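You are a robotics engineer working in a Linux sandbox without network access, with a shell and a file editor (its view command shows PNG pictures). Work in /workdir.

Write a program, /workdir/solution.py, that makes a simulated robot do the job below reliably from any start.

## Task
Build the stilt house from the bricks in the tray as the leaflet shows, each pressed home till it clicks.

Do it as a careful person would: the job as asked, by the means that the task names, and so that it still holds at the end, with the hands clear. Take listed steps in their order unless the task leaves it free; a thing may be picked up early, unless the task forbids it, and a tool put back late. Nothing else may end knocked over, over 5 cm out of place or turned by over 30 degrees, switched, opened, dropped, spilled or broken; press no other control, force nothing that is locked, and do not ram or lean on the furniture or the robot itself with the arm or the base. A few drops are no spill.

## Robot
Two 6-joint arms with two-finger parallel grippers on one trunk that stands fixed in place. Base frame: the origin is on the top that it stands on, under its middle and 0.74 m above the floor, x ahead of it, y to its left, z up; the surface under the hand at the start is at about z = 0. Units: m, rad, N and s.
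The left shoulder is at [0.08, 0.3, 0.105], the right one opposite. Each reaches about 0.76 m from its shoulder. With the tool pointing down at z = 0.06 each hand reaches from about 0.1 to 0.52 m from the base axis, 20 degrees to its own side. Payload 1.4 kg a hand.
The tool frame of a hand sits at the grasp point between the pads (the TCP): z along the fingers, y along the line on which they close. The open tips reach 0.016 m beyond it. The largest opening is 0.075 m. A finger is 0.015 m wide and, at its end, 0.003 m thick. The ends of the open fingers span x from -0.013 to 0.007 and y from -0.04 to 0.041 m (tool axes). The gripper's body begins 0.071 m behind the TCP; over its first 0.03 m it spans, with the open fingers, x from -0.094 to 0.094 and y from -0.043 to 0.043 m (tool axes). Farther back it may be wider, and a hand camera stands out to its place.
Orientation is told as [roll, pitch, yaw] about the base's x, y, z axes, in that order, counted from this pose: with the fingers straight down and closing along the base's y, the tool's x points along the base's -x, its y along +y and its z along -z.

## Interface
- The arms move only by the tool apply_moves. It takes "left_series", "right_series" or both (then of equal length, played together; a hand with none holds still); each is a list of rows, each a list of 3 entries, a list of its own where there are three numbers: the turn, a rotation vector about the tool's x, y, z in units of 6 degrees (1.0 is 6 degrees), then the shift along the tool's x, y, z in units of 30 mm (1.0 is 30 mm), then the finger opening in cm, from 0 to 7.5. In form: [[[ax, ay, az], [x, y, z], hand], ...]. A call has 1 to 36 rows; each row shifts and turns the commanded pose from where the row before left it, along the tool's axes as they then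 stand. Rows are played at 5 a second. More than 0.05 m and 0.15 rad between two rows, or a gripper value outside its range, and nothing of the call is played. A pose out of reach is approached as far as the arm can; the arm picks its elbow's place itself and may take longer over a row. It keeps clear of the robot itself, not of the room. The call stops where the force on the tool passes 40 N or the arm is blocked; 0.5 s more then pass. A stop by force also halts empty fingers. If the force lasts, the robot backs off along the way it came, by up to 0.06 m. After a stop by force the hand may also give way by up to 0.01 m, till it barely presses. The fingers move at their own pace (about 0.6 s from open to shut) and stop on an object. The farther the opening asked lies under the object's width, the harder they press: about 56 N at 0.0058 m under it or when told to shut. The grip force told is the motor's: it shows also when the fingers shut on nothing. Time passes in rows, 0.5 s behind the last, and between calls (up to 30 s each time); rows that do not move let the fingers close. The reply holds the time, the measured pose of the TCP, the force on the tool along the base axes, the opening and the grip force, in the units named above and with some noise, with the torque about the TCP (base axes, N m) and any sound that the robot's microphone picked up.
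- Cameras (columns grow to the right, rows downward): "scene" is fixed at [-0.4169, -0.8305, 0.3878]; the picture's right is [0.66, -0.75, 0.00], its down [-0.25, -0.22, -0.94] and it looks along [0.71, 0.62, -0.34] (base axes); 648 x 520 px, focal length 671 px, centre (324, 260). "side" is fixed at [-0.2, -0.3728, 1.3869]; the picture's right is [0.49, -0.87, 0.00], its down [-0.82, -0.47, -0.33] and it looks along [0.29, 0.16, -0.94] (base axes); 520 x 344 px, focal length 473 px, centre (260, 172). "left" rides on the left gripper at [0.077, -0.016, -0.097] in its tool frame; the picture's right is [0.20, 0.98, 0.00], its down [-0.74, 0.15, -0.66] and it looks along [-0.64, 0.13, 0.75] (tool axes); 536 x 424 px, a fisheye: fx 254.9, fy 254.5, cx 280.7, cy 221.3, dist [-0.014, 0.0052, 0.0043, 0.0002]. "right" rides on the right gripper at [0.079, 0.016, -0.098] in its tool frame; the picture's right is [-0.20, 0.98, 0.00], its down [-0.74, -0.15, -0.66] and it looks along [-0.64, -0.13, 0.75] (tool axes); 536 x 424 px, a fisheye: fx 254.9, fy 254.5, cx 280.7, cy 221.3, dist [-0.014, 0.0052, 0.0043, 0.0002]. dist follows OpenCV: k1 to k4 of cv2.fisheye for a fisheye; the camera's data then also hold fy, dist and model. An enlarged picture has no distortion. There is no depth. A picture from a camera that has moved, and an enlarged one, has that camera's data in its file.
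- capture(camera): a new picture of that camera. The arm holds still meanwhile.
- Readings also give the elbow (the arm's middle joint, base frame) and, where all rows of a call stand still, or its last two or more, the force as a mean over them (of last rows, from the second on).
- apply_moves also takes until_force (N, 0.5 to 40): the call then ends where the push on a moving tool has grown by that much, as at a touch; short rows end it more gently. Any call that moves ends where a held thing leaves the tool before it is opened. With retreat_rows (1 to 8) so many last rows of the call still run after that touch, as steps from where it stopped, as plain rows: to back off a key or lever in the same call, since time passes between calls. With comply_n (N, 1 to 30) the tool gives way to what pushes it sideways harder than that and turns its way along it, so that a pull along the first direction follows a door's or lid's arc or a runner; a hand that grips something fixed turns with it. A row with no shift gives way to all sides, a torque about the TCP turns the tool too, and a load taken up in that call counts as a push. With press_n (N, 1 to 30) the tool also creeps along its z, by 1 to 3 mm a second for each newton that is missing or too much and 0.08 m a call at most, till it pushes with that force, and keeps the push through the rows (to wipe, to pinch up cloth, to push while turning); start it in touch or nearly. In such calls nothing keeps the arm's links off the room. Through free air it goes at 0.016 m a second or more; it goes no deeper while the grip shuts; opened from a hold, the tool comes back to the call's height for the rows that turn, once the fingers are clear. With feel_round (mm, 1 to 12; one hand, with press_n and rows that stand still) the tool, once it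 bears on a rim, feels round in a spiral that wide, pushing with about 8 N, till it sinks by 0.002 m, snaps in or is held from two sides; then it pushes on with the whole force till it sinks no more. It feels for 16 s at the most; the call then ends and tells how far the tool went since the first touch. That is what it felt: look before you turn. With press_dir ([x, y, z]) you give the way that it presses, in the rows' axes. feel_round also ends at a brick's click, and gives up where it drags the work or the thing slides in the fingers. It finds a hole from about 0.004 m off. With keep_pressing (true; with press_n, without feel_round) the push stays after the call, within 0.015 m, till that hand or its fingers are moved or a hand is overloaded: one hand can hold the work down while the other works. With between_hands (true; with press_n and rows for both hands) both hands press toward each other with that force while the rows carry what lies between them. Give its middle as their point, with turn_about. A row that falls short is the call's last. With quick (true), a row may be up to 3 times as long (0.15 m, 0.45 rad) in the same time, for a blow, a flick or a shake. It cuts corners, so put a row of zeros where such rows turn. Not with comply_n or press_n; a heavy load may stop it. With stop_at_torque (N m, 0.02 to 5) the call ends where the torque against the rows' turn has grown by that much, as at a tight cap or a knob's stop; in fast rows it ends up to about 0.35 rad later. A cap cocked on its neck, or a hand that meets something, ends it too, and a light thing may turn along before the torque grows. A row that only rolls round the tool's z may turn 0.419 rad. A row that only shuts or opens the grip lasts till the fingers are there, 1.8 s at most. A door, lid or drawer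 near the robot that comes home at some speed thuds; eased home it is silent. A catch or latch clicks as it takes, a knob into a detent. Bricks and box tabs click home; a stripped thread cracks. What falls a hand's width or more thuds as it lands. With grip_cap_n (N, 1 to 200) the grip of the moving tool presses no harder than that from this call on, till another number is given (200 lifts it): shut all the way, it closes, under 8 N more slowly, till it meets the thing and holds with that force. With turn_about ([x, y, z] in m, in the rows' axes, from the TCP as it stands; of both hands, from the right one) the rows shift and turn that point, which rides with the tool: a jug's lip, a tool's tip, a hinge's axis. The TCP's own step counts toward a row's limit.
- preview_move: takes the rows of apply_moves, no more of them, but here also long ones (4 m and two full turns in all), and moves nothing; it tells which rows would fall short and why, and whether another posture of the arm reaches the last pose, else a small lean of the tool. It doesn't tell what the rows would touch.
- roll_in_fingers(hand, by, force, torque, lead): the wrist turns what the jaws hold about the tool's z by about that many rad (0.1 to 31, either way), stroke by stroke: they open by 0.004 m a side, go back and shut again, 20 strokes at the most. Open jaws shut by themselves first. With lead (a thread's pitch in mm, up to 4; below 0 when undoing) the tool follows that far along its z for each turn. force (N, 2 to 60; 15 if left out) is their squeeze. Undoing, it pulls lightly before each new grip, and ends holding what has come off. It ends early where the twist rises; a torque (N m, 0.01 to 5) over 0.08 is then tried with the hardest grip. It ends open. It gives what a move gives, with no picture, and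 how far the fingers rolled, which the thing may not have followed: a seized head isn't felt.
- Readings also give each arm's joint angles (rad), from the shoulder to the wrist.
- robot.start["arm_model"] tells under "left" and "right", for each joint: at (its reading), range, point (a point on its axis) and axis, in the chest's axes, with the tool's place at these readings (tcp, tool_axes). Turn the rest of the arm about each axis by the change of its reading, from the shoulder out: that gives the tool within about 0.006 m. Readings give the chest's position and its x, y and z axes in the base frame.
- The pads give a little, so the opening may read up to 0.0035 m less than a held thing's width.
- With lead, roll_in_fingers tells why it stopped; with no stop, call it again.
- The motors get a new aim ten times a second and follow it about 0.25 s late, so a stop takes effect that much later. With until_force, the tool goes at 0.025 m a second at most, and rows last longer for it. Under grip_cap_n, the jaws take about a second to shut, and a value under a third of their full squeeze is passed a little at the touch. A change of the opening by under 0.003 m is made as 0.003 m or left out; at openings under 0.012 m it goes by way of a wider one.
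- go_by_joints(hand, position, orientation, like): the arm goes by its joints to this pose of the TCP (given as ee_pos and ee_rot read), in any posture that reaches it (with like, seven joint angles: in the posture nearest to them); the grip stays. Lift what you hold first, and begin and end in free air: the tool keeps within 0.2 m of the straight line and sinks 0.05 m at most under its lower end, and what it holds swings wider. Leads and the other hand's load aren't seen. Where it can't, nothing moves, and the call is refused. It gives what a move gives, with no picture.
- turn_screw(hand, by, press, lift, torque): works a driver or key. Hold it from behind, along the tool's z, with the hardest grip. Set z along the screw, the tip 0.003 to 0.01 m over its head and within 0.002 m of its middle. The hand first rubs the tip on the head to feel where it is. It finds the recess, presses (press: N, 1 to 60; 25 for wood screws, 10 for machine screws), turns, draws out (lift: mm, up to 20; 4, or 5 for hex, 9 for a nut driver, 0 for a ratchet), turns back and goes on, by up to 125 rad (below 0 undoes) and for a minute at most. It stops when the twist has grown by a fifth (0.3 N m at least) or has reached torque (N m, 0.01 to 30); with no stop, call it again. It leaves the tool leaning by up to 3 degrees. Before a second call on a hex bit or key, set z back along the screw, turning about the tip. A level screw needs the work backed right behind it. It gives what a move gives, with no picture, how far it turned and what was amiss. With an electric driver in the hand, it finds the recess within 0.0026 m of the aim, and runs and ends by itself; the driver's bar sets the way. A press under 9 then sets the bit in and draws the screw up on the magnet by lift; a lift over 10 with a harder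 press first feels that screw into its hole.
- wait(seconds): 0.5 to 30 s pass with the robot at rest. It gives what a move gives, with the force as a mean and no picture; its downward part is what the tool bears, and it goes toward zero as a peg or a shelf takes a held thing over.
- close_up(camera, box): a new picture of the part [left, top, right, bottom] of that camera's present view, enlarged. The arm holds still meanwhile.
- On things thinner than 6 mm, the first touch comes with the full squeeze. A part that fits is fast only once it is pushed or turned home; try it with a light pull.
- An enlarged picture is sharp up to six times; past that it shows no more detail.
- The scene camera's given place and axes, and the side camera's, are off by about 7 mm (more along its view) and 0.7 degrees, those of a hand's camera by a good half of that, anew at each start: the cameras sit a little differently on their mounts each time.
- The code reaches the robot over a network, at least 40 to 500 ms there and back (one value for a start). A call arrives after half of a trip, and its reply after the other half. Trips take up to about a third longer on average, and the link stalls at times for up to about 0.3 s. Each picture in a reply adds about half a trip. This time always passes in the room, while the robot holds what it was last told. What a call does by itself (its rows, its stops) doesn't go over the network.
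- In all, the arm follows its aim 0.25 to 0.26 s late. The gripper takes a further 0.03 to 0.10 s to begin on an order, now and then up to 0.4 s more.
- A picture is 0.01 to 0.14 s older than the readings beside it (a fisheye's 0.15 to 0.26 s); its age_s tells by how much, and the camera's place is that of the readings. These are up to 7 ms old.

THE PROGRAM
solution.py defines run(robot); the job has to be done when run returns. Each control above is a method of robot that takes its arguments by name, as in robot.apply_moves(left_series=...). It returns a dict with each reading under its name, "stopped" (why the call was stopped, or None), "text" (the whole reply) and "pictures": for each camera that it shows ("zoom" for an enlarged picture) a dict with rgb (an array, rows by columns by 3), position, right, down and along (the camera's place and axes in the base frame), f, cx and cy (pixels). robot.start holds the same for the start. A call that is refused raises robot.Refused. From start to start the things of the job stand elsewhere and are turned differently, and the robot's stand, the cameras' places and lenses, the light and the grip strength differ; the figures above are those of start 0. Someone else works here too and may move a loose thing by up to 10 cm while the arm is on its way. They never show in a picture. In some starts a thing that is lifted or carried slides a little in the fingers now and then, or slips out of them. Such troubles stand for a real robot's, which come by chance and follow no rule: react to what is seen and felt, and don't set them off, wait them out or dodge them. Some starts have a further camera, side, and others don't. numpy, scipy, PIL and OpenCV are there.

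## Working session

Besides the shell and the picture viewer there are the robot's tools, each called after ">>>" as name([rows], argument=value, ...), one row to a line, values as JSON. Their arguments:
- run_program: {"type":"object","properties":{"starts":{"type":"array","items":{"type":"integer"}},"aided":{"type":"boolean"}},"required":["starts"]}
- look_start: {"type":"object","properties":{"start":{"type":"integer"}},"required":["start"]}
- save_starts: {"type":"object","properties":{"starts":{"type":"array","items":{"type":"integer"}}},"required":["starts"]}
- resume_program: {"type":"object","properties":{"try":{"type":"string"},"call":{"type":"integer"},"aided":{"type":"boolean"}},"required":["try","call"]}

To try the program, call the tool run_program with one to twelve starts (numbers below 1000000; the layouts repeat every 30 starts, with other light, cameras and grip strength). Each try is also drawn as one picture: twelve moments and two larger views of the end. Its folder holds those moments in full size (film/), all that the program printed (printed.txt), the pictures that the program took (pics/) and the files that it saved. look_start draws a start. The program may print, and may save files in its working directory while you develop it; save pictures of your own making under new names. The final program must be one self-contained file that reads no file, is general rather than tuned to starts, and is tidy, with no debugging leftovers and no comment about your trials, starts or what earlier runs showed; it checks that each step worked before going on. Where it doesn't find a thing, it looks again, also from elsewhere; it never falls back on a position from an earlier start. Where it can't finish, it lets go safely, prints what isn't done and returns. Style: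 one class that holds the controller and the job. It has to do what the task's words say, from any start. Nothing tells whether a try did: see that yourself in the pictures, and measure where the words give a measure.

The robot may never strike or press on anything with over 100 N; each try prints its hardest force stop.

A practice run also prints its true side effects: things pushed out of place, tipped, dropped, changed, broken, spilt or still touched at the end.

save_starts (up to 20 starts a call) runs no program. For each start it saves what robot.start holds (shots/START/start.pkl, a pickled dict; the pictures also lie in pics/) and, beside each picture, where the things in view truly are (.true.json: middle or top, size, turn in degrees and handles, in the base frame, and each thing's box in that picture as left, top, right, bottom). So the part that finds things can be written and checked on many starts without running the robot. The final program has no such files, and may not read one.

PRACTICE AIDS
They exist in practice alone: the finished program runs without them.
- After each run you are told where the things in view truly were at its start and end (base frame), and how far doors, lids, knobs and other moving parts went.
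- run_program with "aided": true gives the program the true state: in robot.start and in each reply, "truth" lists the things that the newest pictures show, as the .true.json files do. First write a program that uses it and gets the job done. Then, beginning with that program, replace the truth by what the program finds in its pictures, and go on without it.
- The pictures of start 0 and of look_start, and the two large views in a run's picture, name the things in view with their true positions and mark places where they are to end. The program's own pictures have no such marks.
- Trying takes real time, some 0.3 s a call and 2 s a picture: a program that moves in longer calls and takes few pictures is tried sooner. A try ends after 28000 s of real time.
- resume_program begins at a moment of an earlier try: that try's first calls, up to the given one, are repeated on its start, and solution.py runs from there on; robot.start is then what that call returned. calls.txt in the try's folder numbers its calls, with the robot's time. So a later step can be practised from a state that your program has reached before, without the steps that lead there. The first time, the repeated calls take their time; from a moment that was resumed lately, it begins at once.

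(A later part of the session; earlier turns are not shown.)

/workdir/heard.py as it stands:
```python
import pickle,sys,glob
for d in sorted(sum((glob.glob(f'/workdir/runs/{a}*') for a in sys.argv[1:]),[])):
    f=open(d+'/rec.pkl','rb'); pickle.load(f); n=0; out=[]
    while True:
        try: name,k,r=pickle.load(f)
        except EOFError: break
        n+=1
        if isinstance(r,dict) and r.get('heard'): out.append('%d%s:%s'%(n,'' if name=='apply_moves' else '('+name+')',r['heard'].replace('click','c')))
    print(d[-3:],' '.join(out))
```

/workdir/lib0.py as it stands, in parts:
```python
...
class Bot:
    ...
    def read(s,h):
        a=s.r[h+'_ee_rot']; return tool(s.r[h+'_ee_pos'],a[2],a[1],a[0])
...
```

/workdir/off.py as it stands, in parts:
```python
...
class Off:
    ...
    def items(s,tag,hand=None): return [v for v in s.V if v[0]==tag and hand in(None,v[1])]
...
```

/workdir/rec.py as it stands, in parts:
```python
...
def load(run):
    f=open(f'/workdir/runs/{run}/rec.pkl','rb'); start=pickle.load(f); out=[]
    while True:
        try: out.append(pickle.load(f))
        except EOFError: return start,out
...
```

```bash
cd /workdir && cat plan.py
```

```text
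from see import *

TABLE = box((-1, 2), (-2, 2), (-0.1, 0))
# Loose parts may stand anywhere below this; hands travel above it.
CLUTTER = box((-1, 2), (-2, 2), (-0.1, 0.046))
FORCES, HARDEST = (6, 12, 18, 24, 29, 33), 33.5


def hand_pose(point, low, turn, lean):
    """The tool's pose with its pads over a point and its tips at a height, leaning toward its camera."""
    R = rz(turn) @ ry(-lean) @ DOWN
    tip = np.r_[point[:2] + 0.005 * R[:2, 2], low + 0.0065 * abs(np.sin(lean))]
    return pose(R, tip - TIP * R[:, 2])


def stud_grip(shape, along, turn, lean, cost):
    """A grip across a plate's rows of studs, which needs no room beside the plate."""
    T = hand_pose(np.array([along, 0]), PLATE + 0.0016, turn, np.radians(lean))
    return NS(T=T, width=2 * (shape.studs[-1, 1] + STUD_RADIUS), cost=cost + abs(lean) / 30, on_studs=True)


def building_grips(kind):
    """The ways to hold a part while it is pressed home: the tool's pose in its frame, the width and a cost."""
    shape, grips = SHAPES[kind], []

    def add(across, x, low, cost, leans=(0, 14)):
        for turn in (0, np.pi):
            for lean in leans:
                T = hand_pose(np.array([x, 0]), low, turn + np.pi / 2 * (across == "x"), np.radians(lean))
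                grips.append(NS(T=T, width=2 * shape.half[int(across == "y")], cost=cost + abs(lean) / 30, on_studs=False))

    if kind in ("brown", "blue"):
        for across in "xy":
            add(across, 0, 0.0095, 0, (0, 14, 27))
    elif kind == "grey":
        add("y", -0.004, 0.0085, 0)
        add("y", 0.001, 0.0085, 0, (27,))
    elif kind == "red":
        add("y", 0.003, 0.003, 0)
    elif shape.window:
        add("y", 0, shape.height - 0.01, 0)
        add("x", 0, shape.height - 0.012, 0.8)
    else:
        add("y", 0, 0.0015, 0)
        grips += [stud_grip(shape, 0, turn, 0, 1.5) for turn in (0, np.pi)]
    return grips


def carrying_grips(shape, lying, leans):
    """The ways to take up a part as it lies, in the same form."""
    centre, corners, grips = apply(lying, shape.centre), apply(lying, shape.corners), []
    floor, top = corners[:, 2].min(), corners[:, 2].max() - STUD_HEIGHT * upright(lying)
    low = floor + max(0.0015, (top - floor - 0.011) * (0.3 if shape.slope else 1))
    for axis in (0, 1):
        if abs(lying[2, axis]) > 0.2 or shape.half[axis] > 0.033:
            continue
        turn = np.arctan2(lying[1, axis], lying[0, axis]) - np.pi / 2
        way = rz(turn)[:, 0]
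        room = max(0, np.ptp(corners @ way) / 2 - 0.01)
        for along in {a for a in (0, 0.005, -0.005, 0.018, -0.018, room, -room) if abs(a) <= room}:
            for lean in leans:
                for flip in (0, np.pi):
                    T = hand_pose(centre + along * way, 0.0015 + floor if shape.slope and axis == 0 else low, turn + flip, np.radians(lean))
                    cost = 25 * abs(along) + abs(lean) / 40 + 0.3 * (shape.half[axis] > 0.03) + 0.5 * (shape.slope and axis == 0)
                    grips.append(NS(T=inverse(lying) @ T, width=2 * shape.half[axis], cost=cost, on_studs=False))
    if upright(lying) and shape.height == PLATE:
        for along in (0, PITCH, -PITCH):
            grips += [stud_grip(shape, along, turn, lean, 2 + 25 * abs(along)) for turn in (0, np.pi) for lean in (0, 14, -14)]
    return sorted(grips, key=lambda grip: grip.cost)


def better_rests(shape, lying, grip):
    """The poses over the origin in which a lying part in this grip can be let go, to end upright or nearer to it."""
    axis, poses = grip.T[:3, 1], []
    for rest in (T for rest in shape.rests for T in alike(shape, rest)):
        if rest[2, 2] > lying[2, 2] + 0.5 and abs(rest[2, :3] @ axis) < 0.1:
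            for short in (0, 0.2, -0.2):
                T = centred(shape, rest @ pose(rotation(short * axis)))
                if -(T @ grip.T)[2, 2] > 0.55 and apply(T @ grip.T, [(-0.094, 0, -0.046), (0.1, 0, -0.085)])[:, 2].min() > 0.004:
                    poses.append(T)
                    break
    return poses


def cheapest(plans):
    return min(filter(None, plans), key=lambda plan: plan.cost, default=None)


def bearing(arm, point):
    """The direction of a point from an arm's foot."""
    return np.arctan2(*(point - foot(arm.side))[1::-1])


class Planner(Seer):
    # ------------------------------------------------------------ planning

    def fixtures(self):
        return ROBOT + [(shape, self.tray) for shape in RIMS + [LEAFLET] if self.tray is not None]

    def things(self, but=None):
        """All that a hand has to keep clear of, except the table and the tray's floor."""
        return self.fixtures() + self.house() + self.loose(but)

    def posture(self, arm, T, room=0.05):
        """The posture for a tool pose if the arm has room to spare there."""
        if joint_room(backward(arm.side, T)) > room - 0.2:
            q = joints_for(arm, T)
            if joint_room(q) > room:
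                return q

    def above(self, arm, T, rise):
        """The posture with the tool raised over T; it leans outward where the wrist can't keep it as it is."""
        T, tilt = shift(z=rise) @ T, rotation(-0.015 * rz(bearing(arm, T[:3, 3]))[:, 1])
        for _ in range(50):
            q = self.posture(arm, T, 0.03)
            if q is not None:
                return q
            T = pose(tilt @ T[:3, :3], T[:3, 3])
        raise RuntimeError("a place is out of reach")

    def hand_at(self, arm, T, opening):
        """Balls that stand for the hand."""
        return moved_balls(T, arm.points[:, :4] + np.outer(arm.points[:, 4], (0, opening / 2, 0, 0)))

    def room(self, arm, q, solids, enough=0.015):
        """How far the hand and what it holds are from solids, and from the robot, at a posture."""
        tool, held = true_tool(arm.side, q, arm.errors), arm.held
        balls = self.hand_at(arm, tool, held.width if held else max(arm.width, arm.opening))
        if held:
            balls = np.vstack([balls, moved_balls(tool @ held.T, outline_points(held.shape))])
        return min(clearance(balls, solids, enough), own_room(arm.side, q) + enough)

    def reach(self, arm, T, width, solids, gaps, floor=0):
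        """How the empty hand can be at T round a thing of this width: the opening and a cost, or None."""
        q = self.posture(arm, T)
        if q is None or own_room(arm.side, q) < 0.003 or self.posture(arm, shift(z=0.008) @ T, 0.03) is None:
            return None
        if clearance(self.hand_at(arm, T, width), solids + [(TABLE, shift(z=floor))], 0.004) < 0.0007:
            return None
        gaps = np.minimum(gaps, (0.075 - width) / 2)
        rooms = [min(g, clearance(self.hand_at(arm, T, width + 2 * g), solids, 0.006)) for g in gaps]
        best = int(np.argmax(rooms))
        if rooms[best] < 0.0009:
            return None
        cost = 0.003 / rooms[best] + 0.08 / joint_room(q) + 0.2 * abs(q[5]) + 100 * max(0, 0.015 - own_room(arm.side, q))
        return NS(q=q, opening=width + 2 * gaps[best], cost=cost + self.doubt * self.random.random())

    def ways_in(self, arm, kind, place, built, base, others):
        """The good grips with which an arm can set a part into its place, each with the part's pose there."""
        ways, house = [], placed(built, base)
        for grip in building_grips(kind):
            for T in alike(SHAPES[kind], place):
                tool = base @ T @ grip.T
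                how = self.reach(arm, tool, grip.width, self.fixtures() + house + others,
                                 (0.0017,) if grip.on_studs else (0.005, 0.0035, 0.002))
                if how:
                    eye = inverse(tool @ arm.mount)
                    points = apply(eye @ base @ T, SHAPES[kind].corners)
                    blind = np.any([hidden(shape, eye @ P, points) for shape, P in house], 0).mean()
                    pushing = how.q + HARDEST * leverage(arm.side, how.q, (0, 0, TIP)) * GIVE
                    tight = 150 * max(0, 0.015 - own_room(arm.side, pushing)) + 40 * max(0, 0.03 - joint_room(pushing))
                    cost = grip.cost + how.cost + 4 * blind + 10 * (blind > 0.5) + tight
                    ways.append(NS(arm=arm, shape=SHAPES[kind], grip=grip, place=T, opening=how.opening, cost=cost))
        ways.sort(key=lambda way: way.cost)
        return [way for way in ways if way.cost < ways[0].cost + 1.5]

    def choose_front(self):
        """Turn the plan on the square base so that every step is within easy reach."""
        def cost(base):
            built, total = self.built[:1], 0
            for kind, place in HOUSE:
                ways = self.ways_in(self.right, kind, place, built, base, [])
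                total, built = total + (ways[0].cost if ways else 30), built + [(SHAPES[kind], place)]
            return total

        self.base = min(alike(SHAPES["green"], self.base), key=cost)

    def way_to_take(self, arm, part, grip, T=None):
        T, gaps = part.T if T is None else T, (0.004, 0.003) if grip.on_studs else (0.007, 0.005, 0.0035, 0.0025)
        floor = self.floor(T[:3, 3])
        return self.reach(arm, shift(z=floor - lowest(part.shape, T)) @ T @ grip.T, grip.width, self.things(part), gaps, floor)

    def arms_for(self, part):
        """The arms that haven't yet tried twice to take a part where it lies."""
        names = [name for name, point in self.tried if norm(point - part.T[:3, 3]) < 0.02]
        return [arm for arm in self.arms if names.count(arm.name) < 2]

    def plan_direct(self, parts, ways):
        """The best part to take and set in at once: the part, the way in and the opening for taking it."""
        plans = []
        for part in parts:
            for way in ways if upright(part.T) else ():
                how = any(arm is way.arm for arm in self.arms_for(part)) and self.way_to_take(way.arm, part, way.grip)
                if how:
                    plans.append(NS(part=part, arm=way.arm, grip=way.grip, way=way, opening=how.opening, cost=way.cost + how.cost))
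        return cheapest(plans)

    def free_spots(self, part, shunned):
        """Points in and before the tray where a part has room, the roomiest and nearest first."""
        solids, spots = self.things(part), []
        for point in apply(self.tray, [(x, y, 0) for x in np.arange(-0.25, 0.12, 0.02) for y in np.arange(-0.35, 0.36, 0.02)]):
            point[2] = self.floor(point)
            room = clearance(np.array([np.r_[point[:2], point[2] + 0.002, 0]]), solids, 0.09)
            room = min(room, clearance(np.array([np.r_[point[:2], TRAY + 0.002, 0.025]]), self.house() + shunned, 0.09))
            if room > part.shape.half.min() + 0.008 and point[0] > 0.11:
                spots.append((norm(point - part.T[:3, 3]) * 2 - 20 * min(room - norm(part.shape.half), 0.02) + 0.3 * (point[2] == 0), point))
        return [point for _, point in sorted(spots, key=lambda spot: spot[0])]

    def ways_to_carry(self, part, righting=False, lying=None):
        """The best few ways for each arm to take a part up, each with a pose in which it can be let go."""
        shape, lying, takes = part.shape, part.T if lying is None else lying, []
        grips = carrying_grips(shape, lying, (38, 44, 50, -32, -38, -44) if righting else (0, 15, -15, 30, -25, 44))
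        for arm in self.arms_for(part):
            found = (NS(arm=arm, grip=grip, rest=rest, opening=how.opening, cost=grip.cost + how.cost + 0.5 * (arm is self.left) - 3 * rest[2, 2])
                     for grip in grips for rest in (better_rests(shape, lying, grip) if righting else [centred(shape, lying)])
                     for how in [self.way_to_take(arm, part, grip, lying)] if how)
            takes += islice(found, 8)
        return sorted(takes, key=lambda take: take.cost)

    def moves(self, part, takes, ways=(), shunned=()):
        """Plans for setting a part down elsewhere, if need be so that one of these ways in can take it from there."""
        outline, solids, plans = outline_points(part.shape), self.things(part), []
        for point in self.free_spots(part, list(shunned)) if takes else ():
            for turn in np.arange(0, 2 * np.pi, np.pi / 6):
                spot = pose(rz(turn), point)
                handy = [take for take in takes if joint_room(backward(take.arm.side, spot @ take.rest @ take.grip.T)) > 0.05]
                if not handy or ways and not any(joint_room(backward(way.arm.side, spot @ handy[0].rest @ way.grip.T)) > 0.1 for way in ways):
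                    continue
                if clearance(moved_balls(spot @ handy[0].rest, outline), solids) < 0.009:
                    continue
                after = [way.cost + how.cost for way in ways[:4] for how in [self.way_to_take(way.arm, part, way.grip, spot @ handy[0].rest)] if how]
                for take in handy if after or not ways else ():
                    there = self.way_to_take(take.arm, part, take.grip, spot @ take.rest)
                    if there:
                        plans.append(NS(part=part, arm=take.arm, grip=take.grip, way=None, opening=take.opening, spot=spot @ take.rest,
                                        release=there.opening, cost=take.cost + there.cost + min(after, default=0)))
                        break
            if len(plans) > 15:
                break
        return plans

    def plan_righting(self, part):
        """How to turn a lying part toward upright, or else to lay it anew so that this can be done."""
        return (cheapest(self.moves(part, self.ways_to_carry(part, True)))
                or cheapest(move for move in self.moves(part, self.ways_to_carry(part)) if self.ways_to_carry(part, True, move.spot)))

    def ways_for(self, kind, place):
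        return (self.ways_in(self.right, kind, place, self.built, self.base, self.loose())
                or self.ways_in(self.left, kind, place, self.built, self.base, self.loose()))

    def plan_step(self, kind, place):
        """What to do next for a step: set a part in, or else set it down where and as it can be taken better."""
        ways, parts = self.ways_for(kind, place), [part for part in self.parts if part.kind == kind]
        return ways and (self.plan_direct(parts, ways)
                         or cheapest(move for part in parts if upright(part.T) for move in self.moves(part, self.ways_to_carry(part), ways))
                         or cheapest(self.plan_righting(part) for part in parts if not upright(part.T)))

    def plan_clearing(self, kind, place):
        """How to move a part that stands in the way of a step."""
        points = [part.T[:3, 3] for part in self.parts if part.kind == kind]
        if points and not self.ways_for(kind, place):
            points = [(self.base @ place)[:3, 3]]
        pairs = [(norm((part.T[:3, 3] - point)[:2]) - norm(part.shape.half), part, point) for part in self.parts for point in points]
        for away, part, point in sorted(pairs, key=lambda pair: pair[0]):
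            if away < 0.09 and norm(part.T[:3, 3] - point) > 0:
                plan = cheapest(self.moves(part, self.ways_to_carry(part), shunned=[(drum(*point[:2], 0.08, (0, 0.1)), EYE)]))
                if plan:
                    return plan
```

```bash
cd /workdir && cat > t51.py <<'E'
import pickle,glob,collections
c=collections.Counter(); ex={}
for d in sorted(glob.glob('/workdir/runs/0[23]*/rec.pkl')):
    f=open(d,'rb')
    try: pickle.load(f)
    except Exception: continue
    n=0
    while True:
        try: name,k,r=pickle.load(f)
        except Exception: break
        n+=1
        if isinstance(r,dict) and r.get('heard'):
            c[r['heard']]+=1; ex.setdefault(r['heard'],[]).append((d.split('/')[-2],n))
print(c)
for k,v in ex.items():
    if k!='click': print(k,v[:12])
E
time python3 t51.py
```

```text
Counter({'click': 211, 'click, pop': 5, 'pop': 3, 'pop, pop, pop, pop': 1, 'click, click, pop, click': 1, 'pop, pop': 1, 'pop, click': 1})
click, pop [('027_start142', 1464), ('027_start147', 562), ('028_start147', 497), ('031_start154', 170), ('031_start165', 682)]
pop, pop, pop, pop [('028_start142', 397)]
click, click, pop, click [('028_start142', 402)]
pop [('028_start142', 403), ('029_start148', 91), ('031_start154', 537)]
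pop, pop [('031_start154', 575)]
pop, click [('031_start170', 354)]
real	0m3.843s
user	0m0.419s
sys	0m1.544s
```

```bash
cd /workdir && cat see.py; cat build.py; cat devlog.py; df -h /workdir | tail -1
```

```text
from body import *

KINDS = list(SHAPES)
# The house as the leaflet shows it, step by step: kind, the middle's column and row on the base
# (columns from the left, rows from the back), the height in plates and the quarter turns.
STEPS = [("brown", 1.5, 0.5, 0, 0), ("brown", 5.5, 0.5, 0, 0), ("brown", 1.5, 4.5, 0, 0), ("brown", 5.5, 4.5, 0, 0),
         ("beige", 2, 2.5, 3, 1), ("beige", 5, 2.5, 3, 1),
         ("white", 3.5, 0, 4, 0), ("white", 3.5, 3, 4, 0),
         ("yellow", 1, 1.5, 4, 1), ("yellow", 6, 1.5, 4, 1),
         ("red", 2, 1.5, 10, 2), ("red", 5, 1.5, 10, 0),
         ("black", 3.5, 1.5, 13, 1), ("grey", 3.5, 6.5, 0, 3), ("blue", 6.5, 6.5, 0, 0)]
HOUSE = [(kind, pose(rz(turns * np.pi / 2), ((column - 3.5) * PITCH, (3.5 - row) * PITCH, (1 + level) * PLATE)))
         for kind, column, row, level, turns in STEPS]
LYING = (0.004, 0.004, 0.1, 0.03, 0.03, 0.002)


class Seer(Controller):
    def __init__(self, robot):
        super().__init__(robot)
        self.base = self.tray = self.last_way = None
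        self.built = [(SHAPES["green"], EYE)]
        self.parts, self.tried, self.doubt = [], [], 0

    def snapshot(self, arm):
        return self.view_of(arm, self.robot.capture(camera=arm.name)["pictures"][arm.name])

    def floor(self, point):
        """The height of the tray or the table at a point."""
        return TRAY if (np.abs(apply(inverse(self.tray), point)[:2]) < TRAY_HALF).all() else 0.0

    def house(self):
        return [] if self.base is None else placed(self.built, self.base)

    def loose(self, but=None):
        return [(part.shape, part.T) for part in self.parts if part is not but]

    def missing(self, kind):
        wanted = [k for k, _ in HOUSE[len(self.built) - 1:]].count(kind)
        return wanted - [part.kind for part in self.parts].count(kind)

    def scan(self, arm, farthest=0.42):
        """Look round from here: forget the loose parts that have gone and find those that are not known."""
        view = self.snapshot(arm)
        free = usable(view, self.house() + ROBOT + [(LEAFLET, self.tray)])
        names = colour_names(view, free)

        def share(part):
            """How much of a part is in view, and how much of that has its colour."""
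            away = norm(part.T[:3, 3] - view.camera[:3, 3])
            nearer = [(shape, T) for shape, T in self.loose(part) if norm(T[:3, 3] - view.camera[:3, 3]) < away]
            area = cover(view, [(part.shape, part.T)]) > 0
            seen = names[area & (free > cover(view, nearer))] == KINDS.index(part.kind)
            return len(seen) / (area.sum() + 1) * (away < farthest), seen.sum() / (len(seen) + 1)

        def stays(part):
            seen, same = share(part)
            return seen < 0.6 or same > 0.2 or self.fit(view, [(part.shape, EYE)], part.T, LYING, 0.014).score > 0.3

        self.parts = list(filter(stays, self.parts))
        for kind in ("red", "blue", "yellow", "brown", "black", "grey", "beige", "white"):
            shape, mask = SHAPES[kind], (names == KINDS.index(kind)) & (free > 0)
            for _ in range(8):
                known = cv2.dilate(cover(view, self.loose()), np.ones((7, 7), np.uint8))
                outlines = blobs(mask & (known == 0), 120)
                if not outlines:
                    break
                blob = cv2.fillPoly(0 * free, outlines[:1], 1) > 0
                centre = on_level(view, np.argwhere(blob).mean(0)[::-1], TRAY + 0.6 * shape.height)[0]
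                size = blob.sum() / (cover(view, [(shape, shift(*centre[:2]))]).sum() + 1)
                spread = norm(on_level(view, outlines[0], centre[2]) - centre).max() - norm(shape.half)
                part = None
                if 0.3 < size < 4 and spread < 0.07 and norm(centre - view.camera[:3, 3]) < farthest:
                    part = self.identify(arm, view, kind, centre, 0.012 + np.clip(max(spread, 0.03 - 0.04 * size), 0, 0.03))
                part and log('      blob',kind,(centre*1e3).round(),'size %.2f spread %.3f'%(size,spread),part and ('%.2f'%part.score,part.T[2,2].round(1),np.round(share(part),2)))
                if not (part and part.score > 0.25 and share(part)[0] > 0.6 and share(part)[1] > 0.4 and self.note(part)):
                    mask &= ~blob

    def note(self, part):
        """Put a part in the stead of the known ones that take up its place, unless one of them was seen much better."""
        outline = moved_balls(part.T, outline_points(part.shape))
        rivals = [other for other in self.parts if norm(other.T[:3, 3] - part.T[:3, 3]) < 0.014
                  or other.kind == part.kind and clearance(outline, [(other.shape, other.T)]) < 0.002]
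        if any(other.score > part.score + 0.15 for other in rivals):
            return False
        self.forget(*rivals)
        self.parts.append(part)
        return True

    def forget(self, *parts):
        self.parts = [other for other in self.parts if all(other is not part for part in parts)]

    def fit_rest(self, view, shape, rest, guess, spread, reach, turns, others):
        """Find a part that rests in this way; the evidence for it counts how much of its edges is there."""
        fit = self.fit(view, [(shape if upright(rest) else shape.fallen, rest)], guess, spread, reach, turns, others)
        fit.rest, fit.evidence = rest, (fit.score - 0.1) * fit.count * (1.1 if upright(rest) else 1)
        return fit

    def identify(self, arm, view, kind, centre, reach):
        """The likeliest pose of a part of this kind near a point."""
        shape, guess, others, fits = SHAPES[kind], shift(*centre[:2], self.floor(centre)), self.house() + self.loose(), []
        view = self.look(arm, centre, norm(shape.half) + reach + 0.015) or view
        for rest in shape.rests:
            turns = np.arange(0, 2 * np.pi / (1 if fits else shape.turns), np.radians(9))
            fits.append(self.fit_rest(view, shape, rest, guess, LYING, reach, turns, others))
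            if fits[0].score > 0.4 or self.missing(kind) <= 0:
                break
        fit = self.best_side(view, shape, max(fits, key=lambda fit: fit.evidence), others)
        return NS(kind=kind, shape=shape, T=fit.T @ fit.rest, score=fit.score)

    def best_side(self, view, shape, fit, others):
        """A part's fit, or a better one with its studs and its underside changed round if that is in doubt."""
        def flipped(fit):
            rest = settled(shape, fit.rest @ pose(rx(np.pi), 2 * shape.centre))
            return self.fit_rest(view, shape, shift(z=-lowest(shape, rest)) @ rest, fit.T, LYING, 0.005, (0,), others)

        if shape.slope or not fit.count or upright(fit.rest) and not self.doubt:
            return fit
        other = flipped(fit)
        merits = [one.score if abs(fit.rest[2, 2]) < 0.5 else one.evidence for one in (fit, flipped(other), other)]
        log('   sides %.2f %.2f  %.2f %.2f' % (fit.score, other.score, max(merits[:2]), merits[2]), fit.rest[2, 2].round(1))
        return other if merits[2] > 1.02 * max(merits[:2]) else fit
"""merge the development files into one file with one class"""
import ast, re, sys
out = sys.argv[1] if len(sys.argv) > 1 else 'final.py'
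FILES = ['geo', 'arm', 'body', 'see', 'plan', 'job']
HEAD = '''"""Builds the stilt house from the bricks in the tray.

The hand cameras find the base plate and the parts by fitting models of their edges. Views of the base
plate teach each arm's errors. Each part is taken, measured against the house in one picture, set lightly
on its studs till it sinks over them, pressed till it clicks, and inspected. A part that lies badly, or in
the way, is first set down anew.
"""
'''
funcs, methods = [], []
for name in FILES:
    lines = [l for l in open(name + '.py').read().split('\n')
             if not re.search(r'(?<![.\w])(log|overlay)\(|^from \w+ import \*|^from devlog|\.moved = ', l)]
    at = [i for i, l in enumerate(lines) if l.startswith('class ')]
    if at:
        funcs.append('\n'.join(lines[:at[0]]).strip('\n'))
        methods.append('\n'.join(lines[at[0] + 1:]).strip('\n'))
    else:
        funcs.append('\n'.join(lines).strip('\n'))
body = '\n\n'.join(methods)
# one __init__
m = re.search(r'    def __init__\(self, robot\):\n        super\(\).__init__\(robot\)\n((?:        .*\n)+)\n', body)
body = body.replace(m.group(0), '')
first = re.search(r'    def __init__\(self, robot\):\n(?:        .*\n)+', body)
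body = body[:first.end()] + m.group(1) + body[first.end():]
body = body.replace('        self.go_on()\n\n    def go_on(self):\n', '').replace('in HOUSE[len(self.built) - 1:]:\n            if not self.add', 'in HOUSE:\n            if not self.add')
text = (HEAD + '\n\n\n'.join(funcs) + '\n\n\nclass Builder:\n    """The controller of both arms, and the job."""\n\n' + body
        + '\n\n\ndef run(robot):\n    cv2.setNumThreads(1)\n    Builder(robot).build()\n')
text = re.sub(r'\n{4,}', '\n\n\n', text)
ast.parse(text)
open(out, 'w').write(text)
print(out, text.count('\n'), 'lines')
"""development-only logging; build.py drops every line that holds log( or overlay("""
import time, pickle
H = dict(file=None, robot=None, draw=None)
def log(*a):
    if H['file']:
        r = H['robot']
        if a[0] == 'STEP':
            pickle.dump({k: v for k, v in a[2].__dict__.items() if k not in ('robot', 'press_held', 'seat', 'W')}, open('state_%d.pkl' % r.n, 'wb')); a = a[:2]
        print('%4d %4.0f %3.0f' % (r.n, r.clock, time.process_time()), *a, file=H['file'], flush=True)
def overlay(name, *fits):
    if H['draw']: H['draw']('%04d_%s' % (H['robot'].n, name), *fits)
def restore(c, path):
    import geo
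    c.__dict__.update(pickle.load(open(path, 'rb')))
    c.__dict__.setdefault('clicks', 0); c.__dict__.setdefault('clicked', False); c.__dict__.setdefault('last_way', None); c.__dict__.setdefault('doubt', 0); c.__dict__.setdefault('tried', [])
    c.__dict__.setdefault('random', geo.np.random.default_rng(0))
    import see
    c.built = [(geo.SHAPES[k], T) for k, (s, T) in zip(['green'] + [k for k, _ in see.HOUSE], c.built)]
    for a in c.arms:
        if a.command is None: a.command = a.q
    for p in c.parts: p.shape = geo.SHAPES[p.kind]
    return c
/dev/vda        252G   16G   66G  19% /
```

```bash
cd /workdir && python3 heard.py 031; awk '$1>=325 && $1<=420' runs/031_start170/log.txt | cut -c1-170
```

```text
144 133:c 177:c 204:c
150 136:c 162:c
152 143:c 176:c 203:c 311:c 347:c 398:c 449:c 476:c 503:c
154 142:c 170:c, pop 172:c 209:c 234:c 262:c 322:c 355:c 388:c 422:c 536:c 537:pop 545:c 575:pop, pop 581:c 639:c 686:c 716:c 754:c 784:c
157 140:c 163:c 186:c 216:c 250:c 298:c 322:c 365:c 391:c 455:c 490:c 516:c 548:c 578:c 629:c
159 136:c 168:c 225:c
161 144:c 167:c 194:c 249:c 277:c 329:c 354:c 393:c 417:c 462:c 495:c 521:c
163 141:c 165:c 191:c 216:c 246:c 289:c 315:c 354:c 395:c 449:c 473:c 503:c 533:c 556:c 583:c
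165 136:c 164:c 193:c 217:c 264:c 310:c 340:c 382:c 406:c 457:c 536:c 565:c 594:c 634:c 682:c, pop 683:c
170 142:c 173:c 196:c 229:c 258:c 300:c 324:c 354:pop, c 469:c 495:c 526:c 556:c 585:c 611:c 656:c
 325  466  33    push 0 None [-1.2, -1.0, -1.2] [-0.01, 0.01, 0.0] tilt [-2.18  1.13  1.31 -0.12 -0.33 -0.09]
 328  469  33    inspect 0.41 0.51 [-6.28 -0.99  1.78  0.07 -0.28  0.36] house [-2.13 -0.96 -0.67  0.78]
 328  469  33 SET white 1 0.4
 328  469  33 STEP 8
 328  469  33 PLAN white ('white', 'right', 'direct', array([107.03, 123.14]), np.float64(4.2), 'lean 14')
 331  474  34    rows 0.37 0.25 454 453
 331  474  34    locate 0.37 [ 1.14  0.74 -2.11  3.16  1.21  4.76]
 333  476  34    locate 0.39 [ 1.1   1.26  0.95  0.63 -0.36 -0.34]
 334  478  34    rehearse [-6.48 -0.97  2.64 -0.38  0.34 -2.11]
 335  481  34    rehearse [-0.43 -0.91 -5.17  0.49  0.05 -0.77]
 336  484  34    at grip [-3.85  0.94 -0.66  0.4   0.54 -0.13]
 337  485  34    width 14.8 of 15.6 53.4
 340  492  34    held 0.45 [-24.46   3.85   1.88   1.2   -0.17  -1.1 ]
 340  492  34    measure 0.55 off [ 24.63 -10.27   5.74  -5.9   -2.35  28.59] level 23.8 F2 house [ 0.67  0.39 -0.42 -0.17]
 341  494  34    rehearse [ 3.34  4.74  5.    0.39 -0.6   2.05]
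 342  497  34    rehearse [ 2.42  4.63 -3.79  0.95 -0.33  0.06]
 343  497  34    measure 0.54 off [ 0.72  4.42 -0.68 -0.5  -1.62  9.01] level 4.4 F3 house [ 3.6  -0.71  1.09 -0.25]
 345  500  34    measure 0.53 off [-0.03  1.82  0.24 -5.61 -3.48  4.6 ] level 0.1 F12 house [-0.69  0.2  -0.37 -0.16]
 347  503  34    measure 0.53 off [-0.26  1.31  4.34  0.43 -0.02  2.9 ] level -1.6 F9 house [ 0.29  0.08  0.07 -0.03]
 348  505  34    push 6 None [-0.4, 0.7, 11.0] [0.04, 0.03, 0.06] tilt [ 0.27  1.44 -4.54 -0.64 -0.4  -1.41]
 349  506  34    push 12 None [0.4, -0.3, 16.2] [0.07, -0.16, 0.06] tilt [ 0.68  3.41 -2.63  0.25 -0.65  1.58]
 350  506  34    measure 0.52 off [-0.4   0.42  3.97  0.37 -0.03  0.31] level -4.2 F16 house [-0.86 -0.69 -1.05 -0.81]
 351  508  34    push 18 None [-0.6, -0.3, 20.8] [0.08, -0.33, 0.05] tilt [ 4.12  5.33 -4.64  0.88 -0.42  2.15]
 352  508  35    measure 0.51 off [-0.73  0.79  3.95  0.34 -0.01  0.29] level -4.2 F21 house [ 1.07 -0.47 -0.04 -0.6 ]
 353  510  35    push 18 None [-4.6, -2.6, 20.5] [0.17, -0.61, 0.09] tilt [ 4.99 12.17 -4.81  3.91 -2.9   1.4 ]
 354  511  35    push 18 pop, click [2.0, -0.1, 22.6] [0.08, 0.12, 0.06] tilt [ 3.84  5.34 -1.72 -0.35  0.76  3.86]
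 355  512  35    push 18 None [-0.8, -2.4, 20.9] [0.17, -0.15, 0.11] tilt [ 0.18  1.4  -4.53 -1.72 -2.8   2.73]
 356  514  35    push 18 None [-3.9, -0.3, 21.5] [0.16, -0.37, 0.01] tilt [ 4.89  3.44 -1.69  3.58  0.93  1.44]
 357  515  35    push 24 None [-1.7, 0.0, 26.0] [0.17, -0.23, 0.04] tilt [ 9.88 18.96 -5.05  3.89 -1.72  6.76]
 358  515  35    measure 0.48 off [-2.85  3.71  3.61  0.08  0.12  0.04] level -4.5 F26 house [-2.32 -2.37 -1.74 -4.76]
 359  517  35    push 24 None [-2.6, -1.5, 26.1] [0.21, -0.31, 0.1] tilt [ 9.38 23.83 -7.13  6.13 -3.49  5.56]
 360  518  35    push 24 None [1.6, 1.1, 26.5] [0.12, -0.05, 0.02] tilt [ 9.67 12.19 -1.93  0.43  0.14  7.11]
 361  520  35    push 24 None [-0.6, -2.2, 23.9] [0.23, -0.23, 0.12] tilt [ 6.48 15.   -6.85  1.5  -3.7   7.28]
 362  521  35    push 24 None [-4.0, -0.3, 25.4] [0.17, -0.38, -0.05] tilt [11.59 15.15 -2.03  5.75  0.55  5.91]
 363  523  35    push 29 None [-0.8, 0.4, 30.0] [0.19, -0.21, -0.01] tilt [ 9.89 17.98 -5.02  4.18 -1.82  7.1 ]
 364  523  35    measure 0.48 off [-3.49  3.17  3.11  0.13  0.09 -0.13] level -4.7 F30 house [ 1.18 -0.21 -0.09 -0.29]
 365  524  35    push 29 None [-4.3, -2.8, 30.4] [0.28, -0.61, 0.08] tilt [13.43 27.74 -6.32  7.17 -3.77  6.26]
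 366  526  35    push 29 None [2.2, 1.7, 30.8] [0.17, -0.18, 0.0] tilt [11.39 15.09 -3.    0.99 -0.04  7.81]
 367  527  35    push 29 None [-0.1, -1.9, 31.2] [0.21, -0.25, 0.06] tilt [ 6.45 16.94 -6.9   2.03 -3.69  7.88]
 368  529  35    push 29 None [-5.3, -0.6, 29.0] [0.31, -0.62, -0.02] tilt [14.27 19.02 -3.14  6.78  0.26  6.51]
 369  530  35    push 33 None [-0.2, -0.7, 34.5] [0.27, -0.23, 0.06] tilt [11.82 20.92 -5.12  4.17 -1.79  7.63]
 370  532  35    push 0 None [-0.8, -0.3, 0.5] [0.07, 0.02, 0.02] tilt [-1.23 -4.4  -2.46 -0.06 -0.17  0.89]
 371  532  35    held 0.46 [-18.77  -3.53   1.75   1.03  -0.14  -1.39]
 371  532  35    measure 0.51 off [-5.47 -3.82  2.25  0.32 -0.18 -0.04] level -4.6 F0 house [-0.32  0.27 -0.36  0.6 ]
 374  535  35    inspect 0.46 0.52 [-0.58 -2.48 -0.01  0.16 -0.06 -0.03] house [-3.21  0.11 -0.78  0.06]
 378  542  35    push 6 None [1.2, 0.0, 10.9] [0.02, 0.08, -0.01] tilt [ 3.    7.04 -2.12  0.75 -0.52 -1.3 ]
 379  543  35    push 12 None [0.2, -0.4, 15.8] [0.0, 0.04, 0.02] tilt [ 4.94  8.01 -2.12  1.24 -0.73 -0.49]
 380  544  35    push 18 None [-0.6, 0.2, 23.2] [0.03, -0.04, -0.03] tilt [ 8.83 13.86 -2.16  2.43 -1.83  0.48]
 381  546  35    push 18 None [-0.2, -1.0, 22.4] [0.03, -0.04, 0.02] tilt [ 9.28 18.79 -4.12  4.45 -3.27 -0.81]
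 382  547  35    push 18 None [1.3, 0.8, 22.1] [0.0, -0.03, -0.05] tilt [ 7.18  7.97 -1.17  0.33  0.41  1.79]
 383  549  35    push 18 None [1.2, 0.0, 23.4] [0.03, -0.05, 0.03] tilt [ 6.02  7.02 -6.03  0.58 -3.83  1.42]
 384  550  35    push 18 None [-3.1, 1.1, 22.6] [-0.03, -0.07, -0.08] tilt [12.31 10.   -0.23  4.    0.56  0.17]
 385  552  35    push 24 None [1.3, 1.5, 27.3] [0.03, -0.06, -0.01] tilt [14.21 21.68 -4.2   4.06 -2.13  4.23]
 386  553  35    push 24 None [-3.3, -1.5, 26.3] [0.06, -0.1, 0.02] tilt [15.84 26.57 -5.22  7.38 -4.19  3.66]
 387  554  35    push 24 None [2.0, 1.4, 28.7] [0.0, -0.03, 0.02] tilt [13.79 12.88 -2.21  1.16 -0.08  5.1 ]
 388  556  35    push 24 None [0.0, -1.4, 26.5] [0.08, -0.12, 0.06] tilt [12.8  12.87 -6.09  1.91 -4.02  4.72]
 389  557  35    push 24 None [-2.2, 0.6, 26.7] [-0.01, -0.08, -0.07] tilt [18.63 18.77 -2.29  6.71 -0.05  3.77]
 390  559  35    push 29 None [1.1, 0.4, 32.4] [0.04, -0.06, -0.01] tilt [18.54 21.69 -2.3   4.34 -2.73  4.57]
 391  560  35    push 29 None [-2.9, -1.4, 30.6] [0.06, -0.13, -0.01] tilt [19.55 29.51 -6.28  7.54 -4.48  4.04]
 392  561  35    push 29 None [2.5, 2.0, 34.1] [-0.03, -0.1, -0.04] tilt [16.71 13.85 -2.23  1.7  -0.28  5.29]
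 393  563  35    push 29 None [0.1, -1.4, 32.2] [0.02, -0.15, 0.01] tilt [11.02 14.8  -5.1   2.55 -4.14  5.3 ]
 394  564  35    push 29 None [-2.9, 0.0, 30.9] [0.03, -0.13, -0.03] tilt [18.63 18.77 -2.29  7.02 -0.15  4.21]
 395  566  35    push 33 None [-1.2, -0.7, 35.4] [0.06, -0.17, -0.02] tilt [18.57 19.73 -2.28  4.65 -2.94  5.  ]
 396  567  35    push 0 None [-1.8, -0.8, 1.6] [0.0, -0.01, -0.04] tilt [ 1.59 -3.73 -0.18  0.34 -0.64 -2.07]
 398  568  36    inspect 0.44 0.52 [ 0.45 -1.61  0.75  0.07 -0.02 -0.  ] house [ 1.77 -0.77  0.33  0.11]
 402  576  36    push 6 None [-0.4, -0.2, 9.2] [0.06, -0.02, 0.03] tilt [ 1.82 -1.44  1.75 -0.31 -0.38 -0.02]
 403  577  36    push 12 None [2.6, 1.0, 17.5] [-0.03, 0.03, 0.01] tilt [ 3.72  0.52  2.73 -0.34 -0.47  0.9 ]
 404  578  36    push 18 None [-0.2, 0.4, 22.2] [0.0, 0.04, 0.0] tilt [ 4.74  0.54  1.73 -0.45 -0.57  1.39]
 405  580  36    push 18 None [-2.6, -1.3, 21.8] [0.07, -0.12, -0.04] tilt [ 9.5  12.32  0.59  2.37 -3.12  1.5 ]
 406  581  36    push 18 None [1.8, 1.0, 22.9] [0.03, 0.06, 0.01] tilt [  0.04 -13.21   3.81  -3.46   1.36   1.77]
 407  583  36    push 18 None [-1.7, -2.7, 21.0] [0.07, 0.01, 0.01] tilt [ -0.04 -10.25   1.79  -3.26  -3.48   1.29]
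 408  584  36    push 18 None [-2.9, -0.2, 21.4] [0.01, -0.06, -0.03] tilt [6.71 0.54 4.72 1.92 1.1  1.4 ]
 409  586  36    push 24 None [-1.2, -0.9, 28.6] [0.09, -0.02, -0.03] tilt [ 8.57  5.42  2.66  0.29 -1.48  3.13]
 410  587  36    push 24 None [-2.3, -2.4, 26.1] [0.08, -0.11, -0.01] tilt [12.35 14.29  1.54  2.43 -3.01  3.42]
 411  588  36    push 24 None [0.7, 0.4, 28.4] [0.03, -0.05, 0.0] tilt [ 4.82 -4.4   3.76 -2.74  0.56  2.94]
 412  590  36    push 24 None [-1.9, -2.4, 26.8] [0.12, 0.0, 0.02] tilt [ 2.88 -4.36 -0.24 -2.82 -3.58  3.44]
 413  591  36    push 24 None [-3.0, 0.4, 26.9] [0.04, -0.06, -0.05] tilt [9.59 5.45 4.66 1.46 0.9  3.13]
 414  593  36    push 29 None [-1.2, -0.4, 31.2] [0.0, 0.0, 0.0] tilt [13.42 12.3   1.55  0.29 -1.68  6.69]
 415  594  36    push 29 None [-3.6, -2.0, 29.8] [0.06, -0.12, -0.06] tilt [18.11 24.08  1.33  3.21 -4.02  6.7 ]
 416  595  36    push 29 None [2.0, 0.6, 33.1] [0.04, 0.02, -0.01] tilt [10.55  3.47  3.67 -2.74  0.97  6.61]
 417  597  36    push 29 None [-2.8, -3.6, 29.8] [0.12, -0.04, 0.0] tilt [ 9.6   5.43 -0.34 -2.14 -4.08  6.72]
 418  598  36    push 29 None [-2.9, 0.2, 31.2] [0.03, -0.1, -0.02] tilt [15.32 14.27  4.5   2.75  0.3   6.72]
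 419  600  36    push 33 None [1.2, -0.2, 36.2] [0.07, -0.02, -0.03] tilt [15.28 14.27  3.5   0.07 -1.88  7.1 ]
 420  601  36    push 0 None [1.1, 0.9, 0.5] [-0.04, -0.04, 0.02] tilt [-0.17 -1.48  3.76 -0.1  -1.09 -0.83]
```

```bash
cd /workdir && ls runs/031_start170 | grep -v "^[0-9]*_.*jpg\|state_" | head -20; ls runs/031_start170/film | head -20; ls runs/031_start170/pics | head -5; ls runs/031_start170/pics | wc -l; cat runs/031_start170/printed.txt | tail -5; python3 -c "
import json,glob
f=sorted(glob.glob('shots/3/*.true.json')+glob.glob('shots/3/pics/*.true.json'))[0]
print(open(f).read()[:1500])"
```

```text
calls.txt
film
film.png
log.txt
pics
printed.txt
rec.pkl
solution.py
00_0s.png
01_38s.png
02_79s.png
03_117s.png
04_166s.png
05_233s.png
06_362s.png
07_500s.png
08_650s.png
09_762s.png
10_892s.png
11_998s.png
000_left.json
000_left.png
000_right.json
000_right.png
000_scene.json
470
A white part is in its place, but its click wasn't heard.
The house is built.
{"time_s": 0.0, "things": [{"name": "green base plate", "centre": [0.362, -0.119, 0.009], "size": [0.128, 0.128, 0.011], "yaw": 74.0, "tilt": 0, "foot_top_z": [0.004, 0.015], "box": [-4, 140, 2, 154]}, {"name": "brown two-by-two brick", "centre": [0.338, -0.528, 0.012], "size": [0.032, 0.032, 0.023], "yaw": -99.0, "tilt": 0, "foot_top_z": [0.0, 0.023]}, {"name": "brown two-by-two brick", "centre": [0.285, -0.355, 0.016], "size": [0.032, 0.032, 0.023], "yaw": 93.0, "tilt": 0, "foot_top_z": [0.004, 0.027]}, {"name": "brown two-by-two brick", "centre": [0.443, 0.122, 0.016], "size": [0.032, 0.032, 0.023], "yaw": -165.0, "tilt": 0, "foot_top_z": [0.004, 0.027], "box": [75, 143, 121, 186]}, {"name": "brown two-by-two brick", "centre": [0.312, -0.285, 0.016], "size": [0.032, 0.032, 0.023], "yaw": 93.0, "tilt":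 0, "foot_top_z": [0.004, 0.027]}, {"name": "beige three-by-six building plate", "centre": [0.3, -0.444, 0.009], "size": [0.096, 0.048, 0.011], "yaw": 170.0, "tilt": 0, "foot_top_z": [0.004, 0.015]}, {"name": "beige three-by-six building plate", "centre": [0.371, 0.16, 0.009], "size": [0.096, 0.048, 0.011], "yaw": -88.0, "tilt": 0, "foot_top_z": [0.004, 0.015], "box": [69, 48, 188, 141]}, {"name": "white one-by-four window frame", "centre": [0.236, 0.082, 0.025], "size": [0.064, 0.016, 0.043], "yaw": -86.0, "tilt": 0, "foot_top_z": [0.004, 0.047]}, {"name": "white one-by-four window frame", "centre": [0.449, -0.333, 0.025], "size": [0.064, 0.016, 0.043], "yaw": -92.0, "tilt": 
```

```bash
cd /workdir && awk '$1>=525 && $1<=590' runs/031_start154/log.txt | cut -c1-150
```

```text
 525  778  48    push 18 None [1.5, -3.1, 23.5] [0.09, 0.06, -0.03] tilt [-2.27 -2.01 -1.98 -1.14 -0.96 -1.09]
 526  779  48    push 18 None [-5.1, 2.5, 22.6] [-0.22, -0.8, 0.04] tilt [-4.91 10.68  2.93  5.1   4.05  0.11]
 527  781  48    push 18 None [0.7, 2.9, 24.4] [-0.19, -0.12, 0.0] tilt [-3.96  1.96  2.99 -0.88  4.03 -0.92]
 528  782  48    push 18 None [-3.7, -3.3, 23.8] [0.14, -0.58, -0.03] tilt [-2.27 10.64  1.91  4.83 -1.25  0.19]
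 529  784  48    push 24 None [-1.1, -0.7, 28.2] [-0.07, -0.32, -0.03] tilt [-2.26 13.53  1.88  2.64  2.18  0.8 ]
 530  785  48    push 24 None [2.0, -2.2, 27.5] [0.03, 0.01, -0.06] tilt [-2.2  10.58 -0.09  0.54 -0.84  1.34]
 531  786  48    push 24 None [-6.1, 2.0, 28.6] [-0.27, -0.98, 0.0] tilt [-0.23 12.63  4.88  4.97  4.19  0.43]
 532  788  48    push 24 None [0.6, 4.1, 27.9] [-0.26, -0.04, 0.07] tilt [-8.65 11.61  0.96  0.6   4.4   1.57]
 533  789  48    push 24 None [-5.8, -4.1, 27.0] [0.07, -0.96, -0.01] tilt [-1.39 11.62  2.89  4.7  -1.04  0.5 ]
 534  791  48    push 29 None [-1.7, -0.3, 30.8] [-0.13, -0.55, -0.02] tilt [-0.38 18.4   4.82  3.11  2.06  1.85]
 535  792  48    push 29 None [1.7, -2.3, 32.6] [0.03, -0.01, -0.03] tilt [-0.41 10.61  2.89  0.33 -0.74  2.04]
 536  794  48    push 29 click [-7.8, 5.1, 32.2] [-0.46, -1.19, 0.06] tilt [-2.12 11.65  4.9   5.67  4.26  1.41]
 537  795  48    push 0 pop [-4.1, 1.6, 1.8] [-0.13, -0.41, 0.02] tilt [-1.97  1.96  2.99  5.34  3.54 -1.99]
 540  799  48    inspect 0.31 0.36 [13.79 -1.96  2.31 -0.66  0.69  0.87] house [-3.42  1.06  0.18 -0.39]
 544  806  48    push 6 None [-0.2, -1.7, 8.8] [0.02, -0.04, 0.02] tilt [ 2.31  2.58 -0.26  0.27 -0.5  -0.56]
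 545  808  48    push 12 click [0.8, -0.6, 14.6] [0.04, -0.01, 0.01] tilt [ 3.3   4.52  0.75  0.08 -0.83 -0.03]
 546  809  48    push 0 None [-0.1, -0.8, 3.7] [-0.01, -0.08, -0.02] tilt [ 5.26  4.51  0.74  0.61 -0.96 -0.53]
 548  810  49    inspect 0.38 0.34 [25.02 -2.02 -2.49 -0.34  0.42  0.18] house [1.08 0.33 0.55 0.42]
 548  810  49 SET yellow 1 0.2
 548  810  49 STEP 11
 548  810  49 PLAN red ('red', 'right', 'direct', array([ 300.18, -157.19]), np.float64(1.9), 'lean 0')
 551  815  49       blob white [ 444. -200.   27.] size 0.34 spread 0.003 ('0.15', np.float64(1.0), array([0.4 , 0.01]))
 552  815  49    rows 0.49 0.29 381 384
 552  815  49    locate 0.49 [ 0.97  0.01  2.75 -0.86 -0.04  0.36]
 554  817  49    locate 0.49 [ 0.85 -0.15  0.45  0.94 -0.51  0.1 ]
 555  820  49    rehearse [ 2.71 -5.13 -6.81 -2.15  0.76 -0.79]
 556  823  49    rehearse [ 1.72  1.64 -0.55 -1.37 -0.63 -1.43]
 557  826  49    rehearse [ 2.78  1.72  0.44  0.61  0.84 -1.43]
 558  829  49    at grip [ 6.73  0.3  -2.43 -0.92 -1.26 -0.31]
 559  830  49    width 62.8 of 63.6 54.8
 562  840  50    held 0.53 [  0.06 -23.56   2.34   1.93   0.29  -0.55]
 562  840  50    measure 0.44 off [11.17 -1.23  2.39 -7.84 -5.83 26.39] level 21.6 F2 house [-11.62  -1.62  -2.43  -0.21]
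 563  843  50    rehearse [ 3.91  1.03  4.76 -0.1   0.73  1.67]
 564  843  50    measure 0.45 off [ -9.62   4.47 -15.55  -0.28   0.78   8.24] level 3.4 F2 house [ 9.86  0.36  0.21 -1.03]
 566  846  50    measure 0.41 off [ 3.36  3.67  4.04 -5.76 -5.7   3.33] level -1.3 F7 house [-3.77 -0.05 -0.1   1.03]
 568  849  50    measure 0.45 off [-12.63   8.46  -4.37  -1.06   0.37   4.41] level -0.5 F7 house [ 4.43 -0.82 -0.27 -0.56]
 570  852  50    measure 0.46 off [-1.83  5.07  4.59 -1.04  0.27  4.4 ] level -0.2 F8 house [-1.12 -0.74  0.31 -0.21]
 572  854  50    measure 0.46 off [-4.49 -2.25  7.13 -3.37  1.13 17.41] level 12.8 F-2 house [-3.96 -3.28  1.37  0.44]
 574  857  50    measure 0.42 off [ 2.4   7.05 -1.15 -0.58 -0.51  5.07] level 0.4 F11 house [ 1.01 -0.23 -0.43 -0.19]
 576  860  50    measure 0.42 off [-2.07  7.27  0.16 -1.57 -0.43  5.14] level 0.5 F9 house [-0.24 -0.51  0.05 -0.1 ]
 578  863  51    measure 0.43 off [-5.43  7.81 -0.43 -0.4  -0.67  5.06] level 0.3 F8 house [ 0.28  0.14 -0.05  0.26]
 580  866  51    measure 0.42 off [-3.42  4.91 -0.22  1.51  0.3   4.82] level 0.2 F8 house [-0.27  0.01 -0.17 -0.2 ]
 582  869  51    measure 0.46 off [-5.43  6.45  1.54 -0.63  0.21  3.8 ] level -0.9 F8 house [ 1.51  0.07 -0.18 -0.08]
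 583  870  51    push 6 None [1.5, -1.3, 13.3] [-0.01, -0.02, 0.04] tilt [ 1.85  1.25 -1.41 -0.6  -0.76 -1.97]
 584  872  51    push 0 None [-0.9, -1.2, 4.0] [-0.01, -0.02, 0.01] tilt [-0.17  3.32 -3.49  0.23  0.25 -2.48]
 587  875  51    inspect 0.44 0.39 [ -2.71 -15.28  -1.92   0.4   -0.14   2.82] house [-2.52  0.4   0.83  0.87]
```

```bash
cd /workdir && cat > t52.py <<'E'
import glob,re,sys
for d in sorted(sum((glob.glob(f'/workdir/runs/{a}*') for a in sys.argv[1:]),[])):
    out=[];cur=[];n=0
    for l in open(d+'/log.txt'):
        w=l.split()
        if len(w)<5: continue
        if w[3]=='push':
            if w[4]=='0':
                if cur: out.append('%s%s%s'%(cur[-1][0],'r%d'%(sum(c[0]==cur[-1][0] for c in cur)-1) if sum(c[0]==cur[-1][0] for c in cur)>1 else '','' if 'click' in cur[-1][1] else 'x')+('P' if 'pop' in l or any('pop' in c[1] for c in cur) else ''))
                cur=[]
            else: cur.append((w[4],l))
        if w[3]=='SET': out.append('='+w[4][:2]+' |')
    print(d[-3:],' '.join(out).replace(' =','='))
E
python3 t52.py 028 029 030 031; awk '$1>=587 && $1<=645' runs/031_start154/log.txt | cut -c1-130 | grep -v "push"
```

```text
126 6x=br | 12=br | 18r3=br | 12=br | 24=be | 18=be | 12=wh |
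139 12=br | 12=br | 12=br | 18r1=br | 24=be | 24=be | 12=wh | 12=wh | 18r1=ye | 18=ye | 24r3=re | 24r1=re | 24r4=bl | 6=gr | 18r1=bl |
142 6=br | 12=br | 12=br | 12=br | 18=be |
145 18r1=br | 18r2=br | 18r1=br | 12=br | 18=be | 18=be | 12=wh | 12x 24r1=wh | 18r1=ye |
147 12=br | 18=br | 12=br | 12=br | 24r1=be | 24r2=be | 12=wh | 18r1=wh | 24r4P=ye | 18=ye | 24=re | 18=re | 18x 18x 18=bl | 12=gr | 18=bl |
148 12=br | 6=br | 12=br | 12=br | 18x 18x 18x 24=be | 18=be | 12=wh | 18r1=wh | 12=ye | 12x 12=ye | 24=re | 24r1=re | 24r2=bl | 12=gr | 12=bl |
148 29xP 29x 18 29x=be |
148 24r4=be | 24=wh | 18r4=wh | 12=ye | 18r1=ye | 24=re | 24r4=re | 18=bl | 18r1=gr | 18r4=bl |
144 12=br | 12x 6=br | 6=br |
150 6x=br | 12=br |
152 12=br | 12=br | 12=br | 6=br | 24r1=be | 24=be | 12x 12=wh | 12=wh | 12=ye | 12x 12x 12x 12x 12x 12x 12x 12x 12x 12x 12x 12x 12x 12x 12x 12x 12x 12x 12x 12x 12x 12x 12x 12x 12x 12x 12x 12x 12x 12x 12x 12x 12x 12x 12x 12x 12x 12x 12x 12x 12x
154 12=br | 18r3P=br | 12=br | 12=br | 18=be | 24=be | 18r2=wh | 12x 18=wh | 18r3=ye | 33x 29r2P 12=ye | 6x 29x 33x 29r1=re | 18=re | 18=bl | 6=gr | 12=bl |
157 12=br | 12=br | 12=br | 18r1=br | 18=be | 24=be | 12=wh | 18r1=wh | 6=ye | 12x 18=ye | 24r4=re | 18=re | 18=bl | 18r2=gr | 12x 12x 12=bl |
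159 12=br | 18=br | 12x 12x 18r1=br |
161 12=br | 12=br | 18=br | 18r2=br | 24=be | 18=be | 12=wh | 12=wh | 12=ye | 12=ye | 24r4=re | 18=re |
163 12=br | 6=br | 12=br | 12=br | 18=be | 24=be | 6=wh | 18r2=wh | 12=ye | 18=ye | 18=re | 24r1=re | 18=bl | 12=gr | 18=bl |
165 12=br | 12=br | 12=br | 12 29x=br | 18=be | 24=be | 12=wh | 18=wh | 12=ye | 12x 12=ye | 18x 18x 18x 18=re | 24r1=re | 18=bl | 12=gr | 18r2P=bl |
170 12=br | 12=br | 12=br | 6=br | 24r1=be | 18=be | 12=wh | 33xP 33x 33x 33x=wh | 12=ye | 12=ye | 18=re | 18=re | 24=bl | 12=gr | 18r2=bl |
 587  875  51    inspect 0.44 0.39 [ -2.71 -15.28  -1.92   0.4   -0.14   2.82] house [-2.52  0.4   0.83  0.87]
 602  896  51    inspect 0.30 0.40 [ -0.8  -15.56  -1.72  -0.31  -0.06   1.11] house [ 0.14  0.49  0.52 -0.29]
 626  934  52    inspect 0.34 0.34 [  5.33 -38.08  -0.06   0.23   0.42   0.77] house [ 1.84 -0.13  0.97 -0.41]
 642  960  52    inspect 0.43 0.45 [-0.85 -7.5  -1.41  0.17 -0.08 -0.05] house [-1.55 -0.2  -1.48  0.06]
 642  960  52 SET red 1 -0.0
 642  960  52 STEP 12
 642  960  53 PLAN red ('red', 'right', array([ 352.9, -521.1]), array([ 378.75, -507.58]), np.float64(1.1), 'lean 0')
 645  963  53       blob red [ 544. -475.   16.] size 0.43 spread 0.001 ('0.32', np.float64(1.0), array([0.31, 0.15]))
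```

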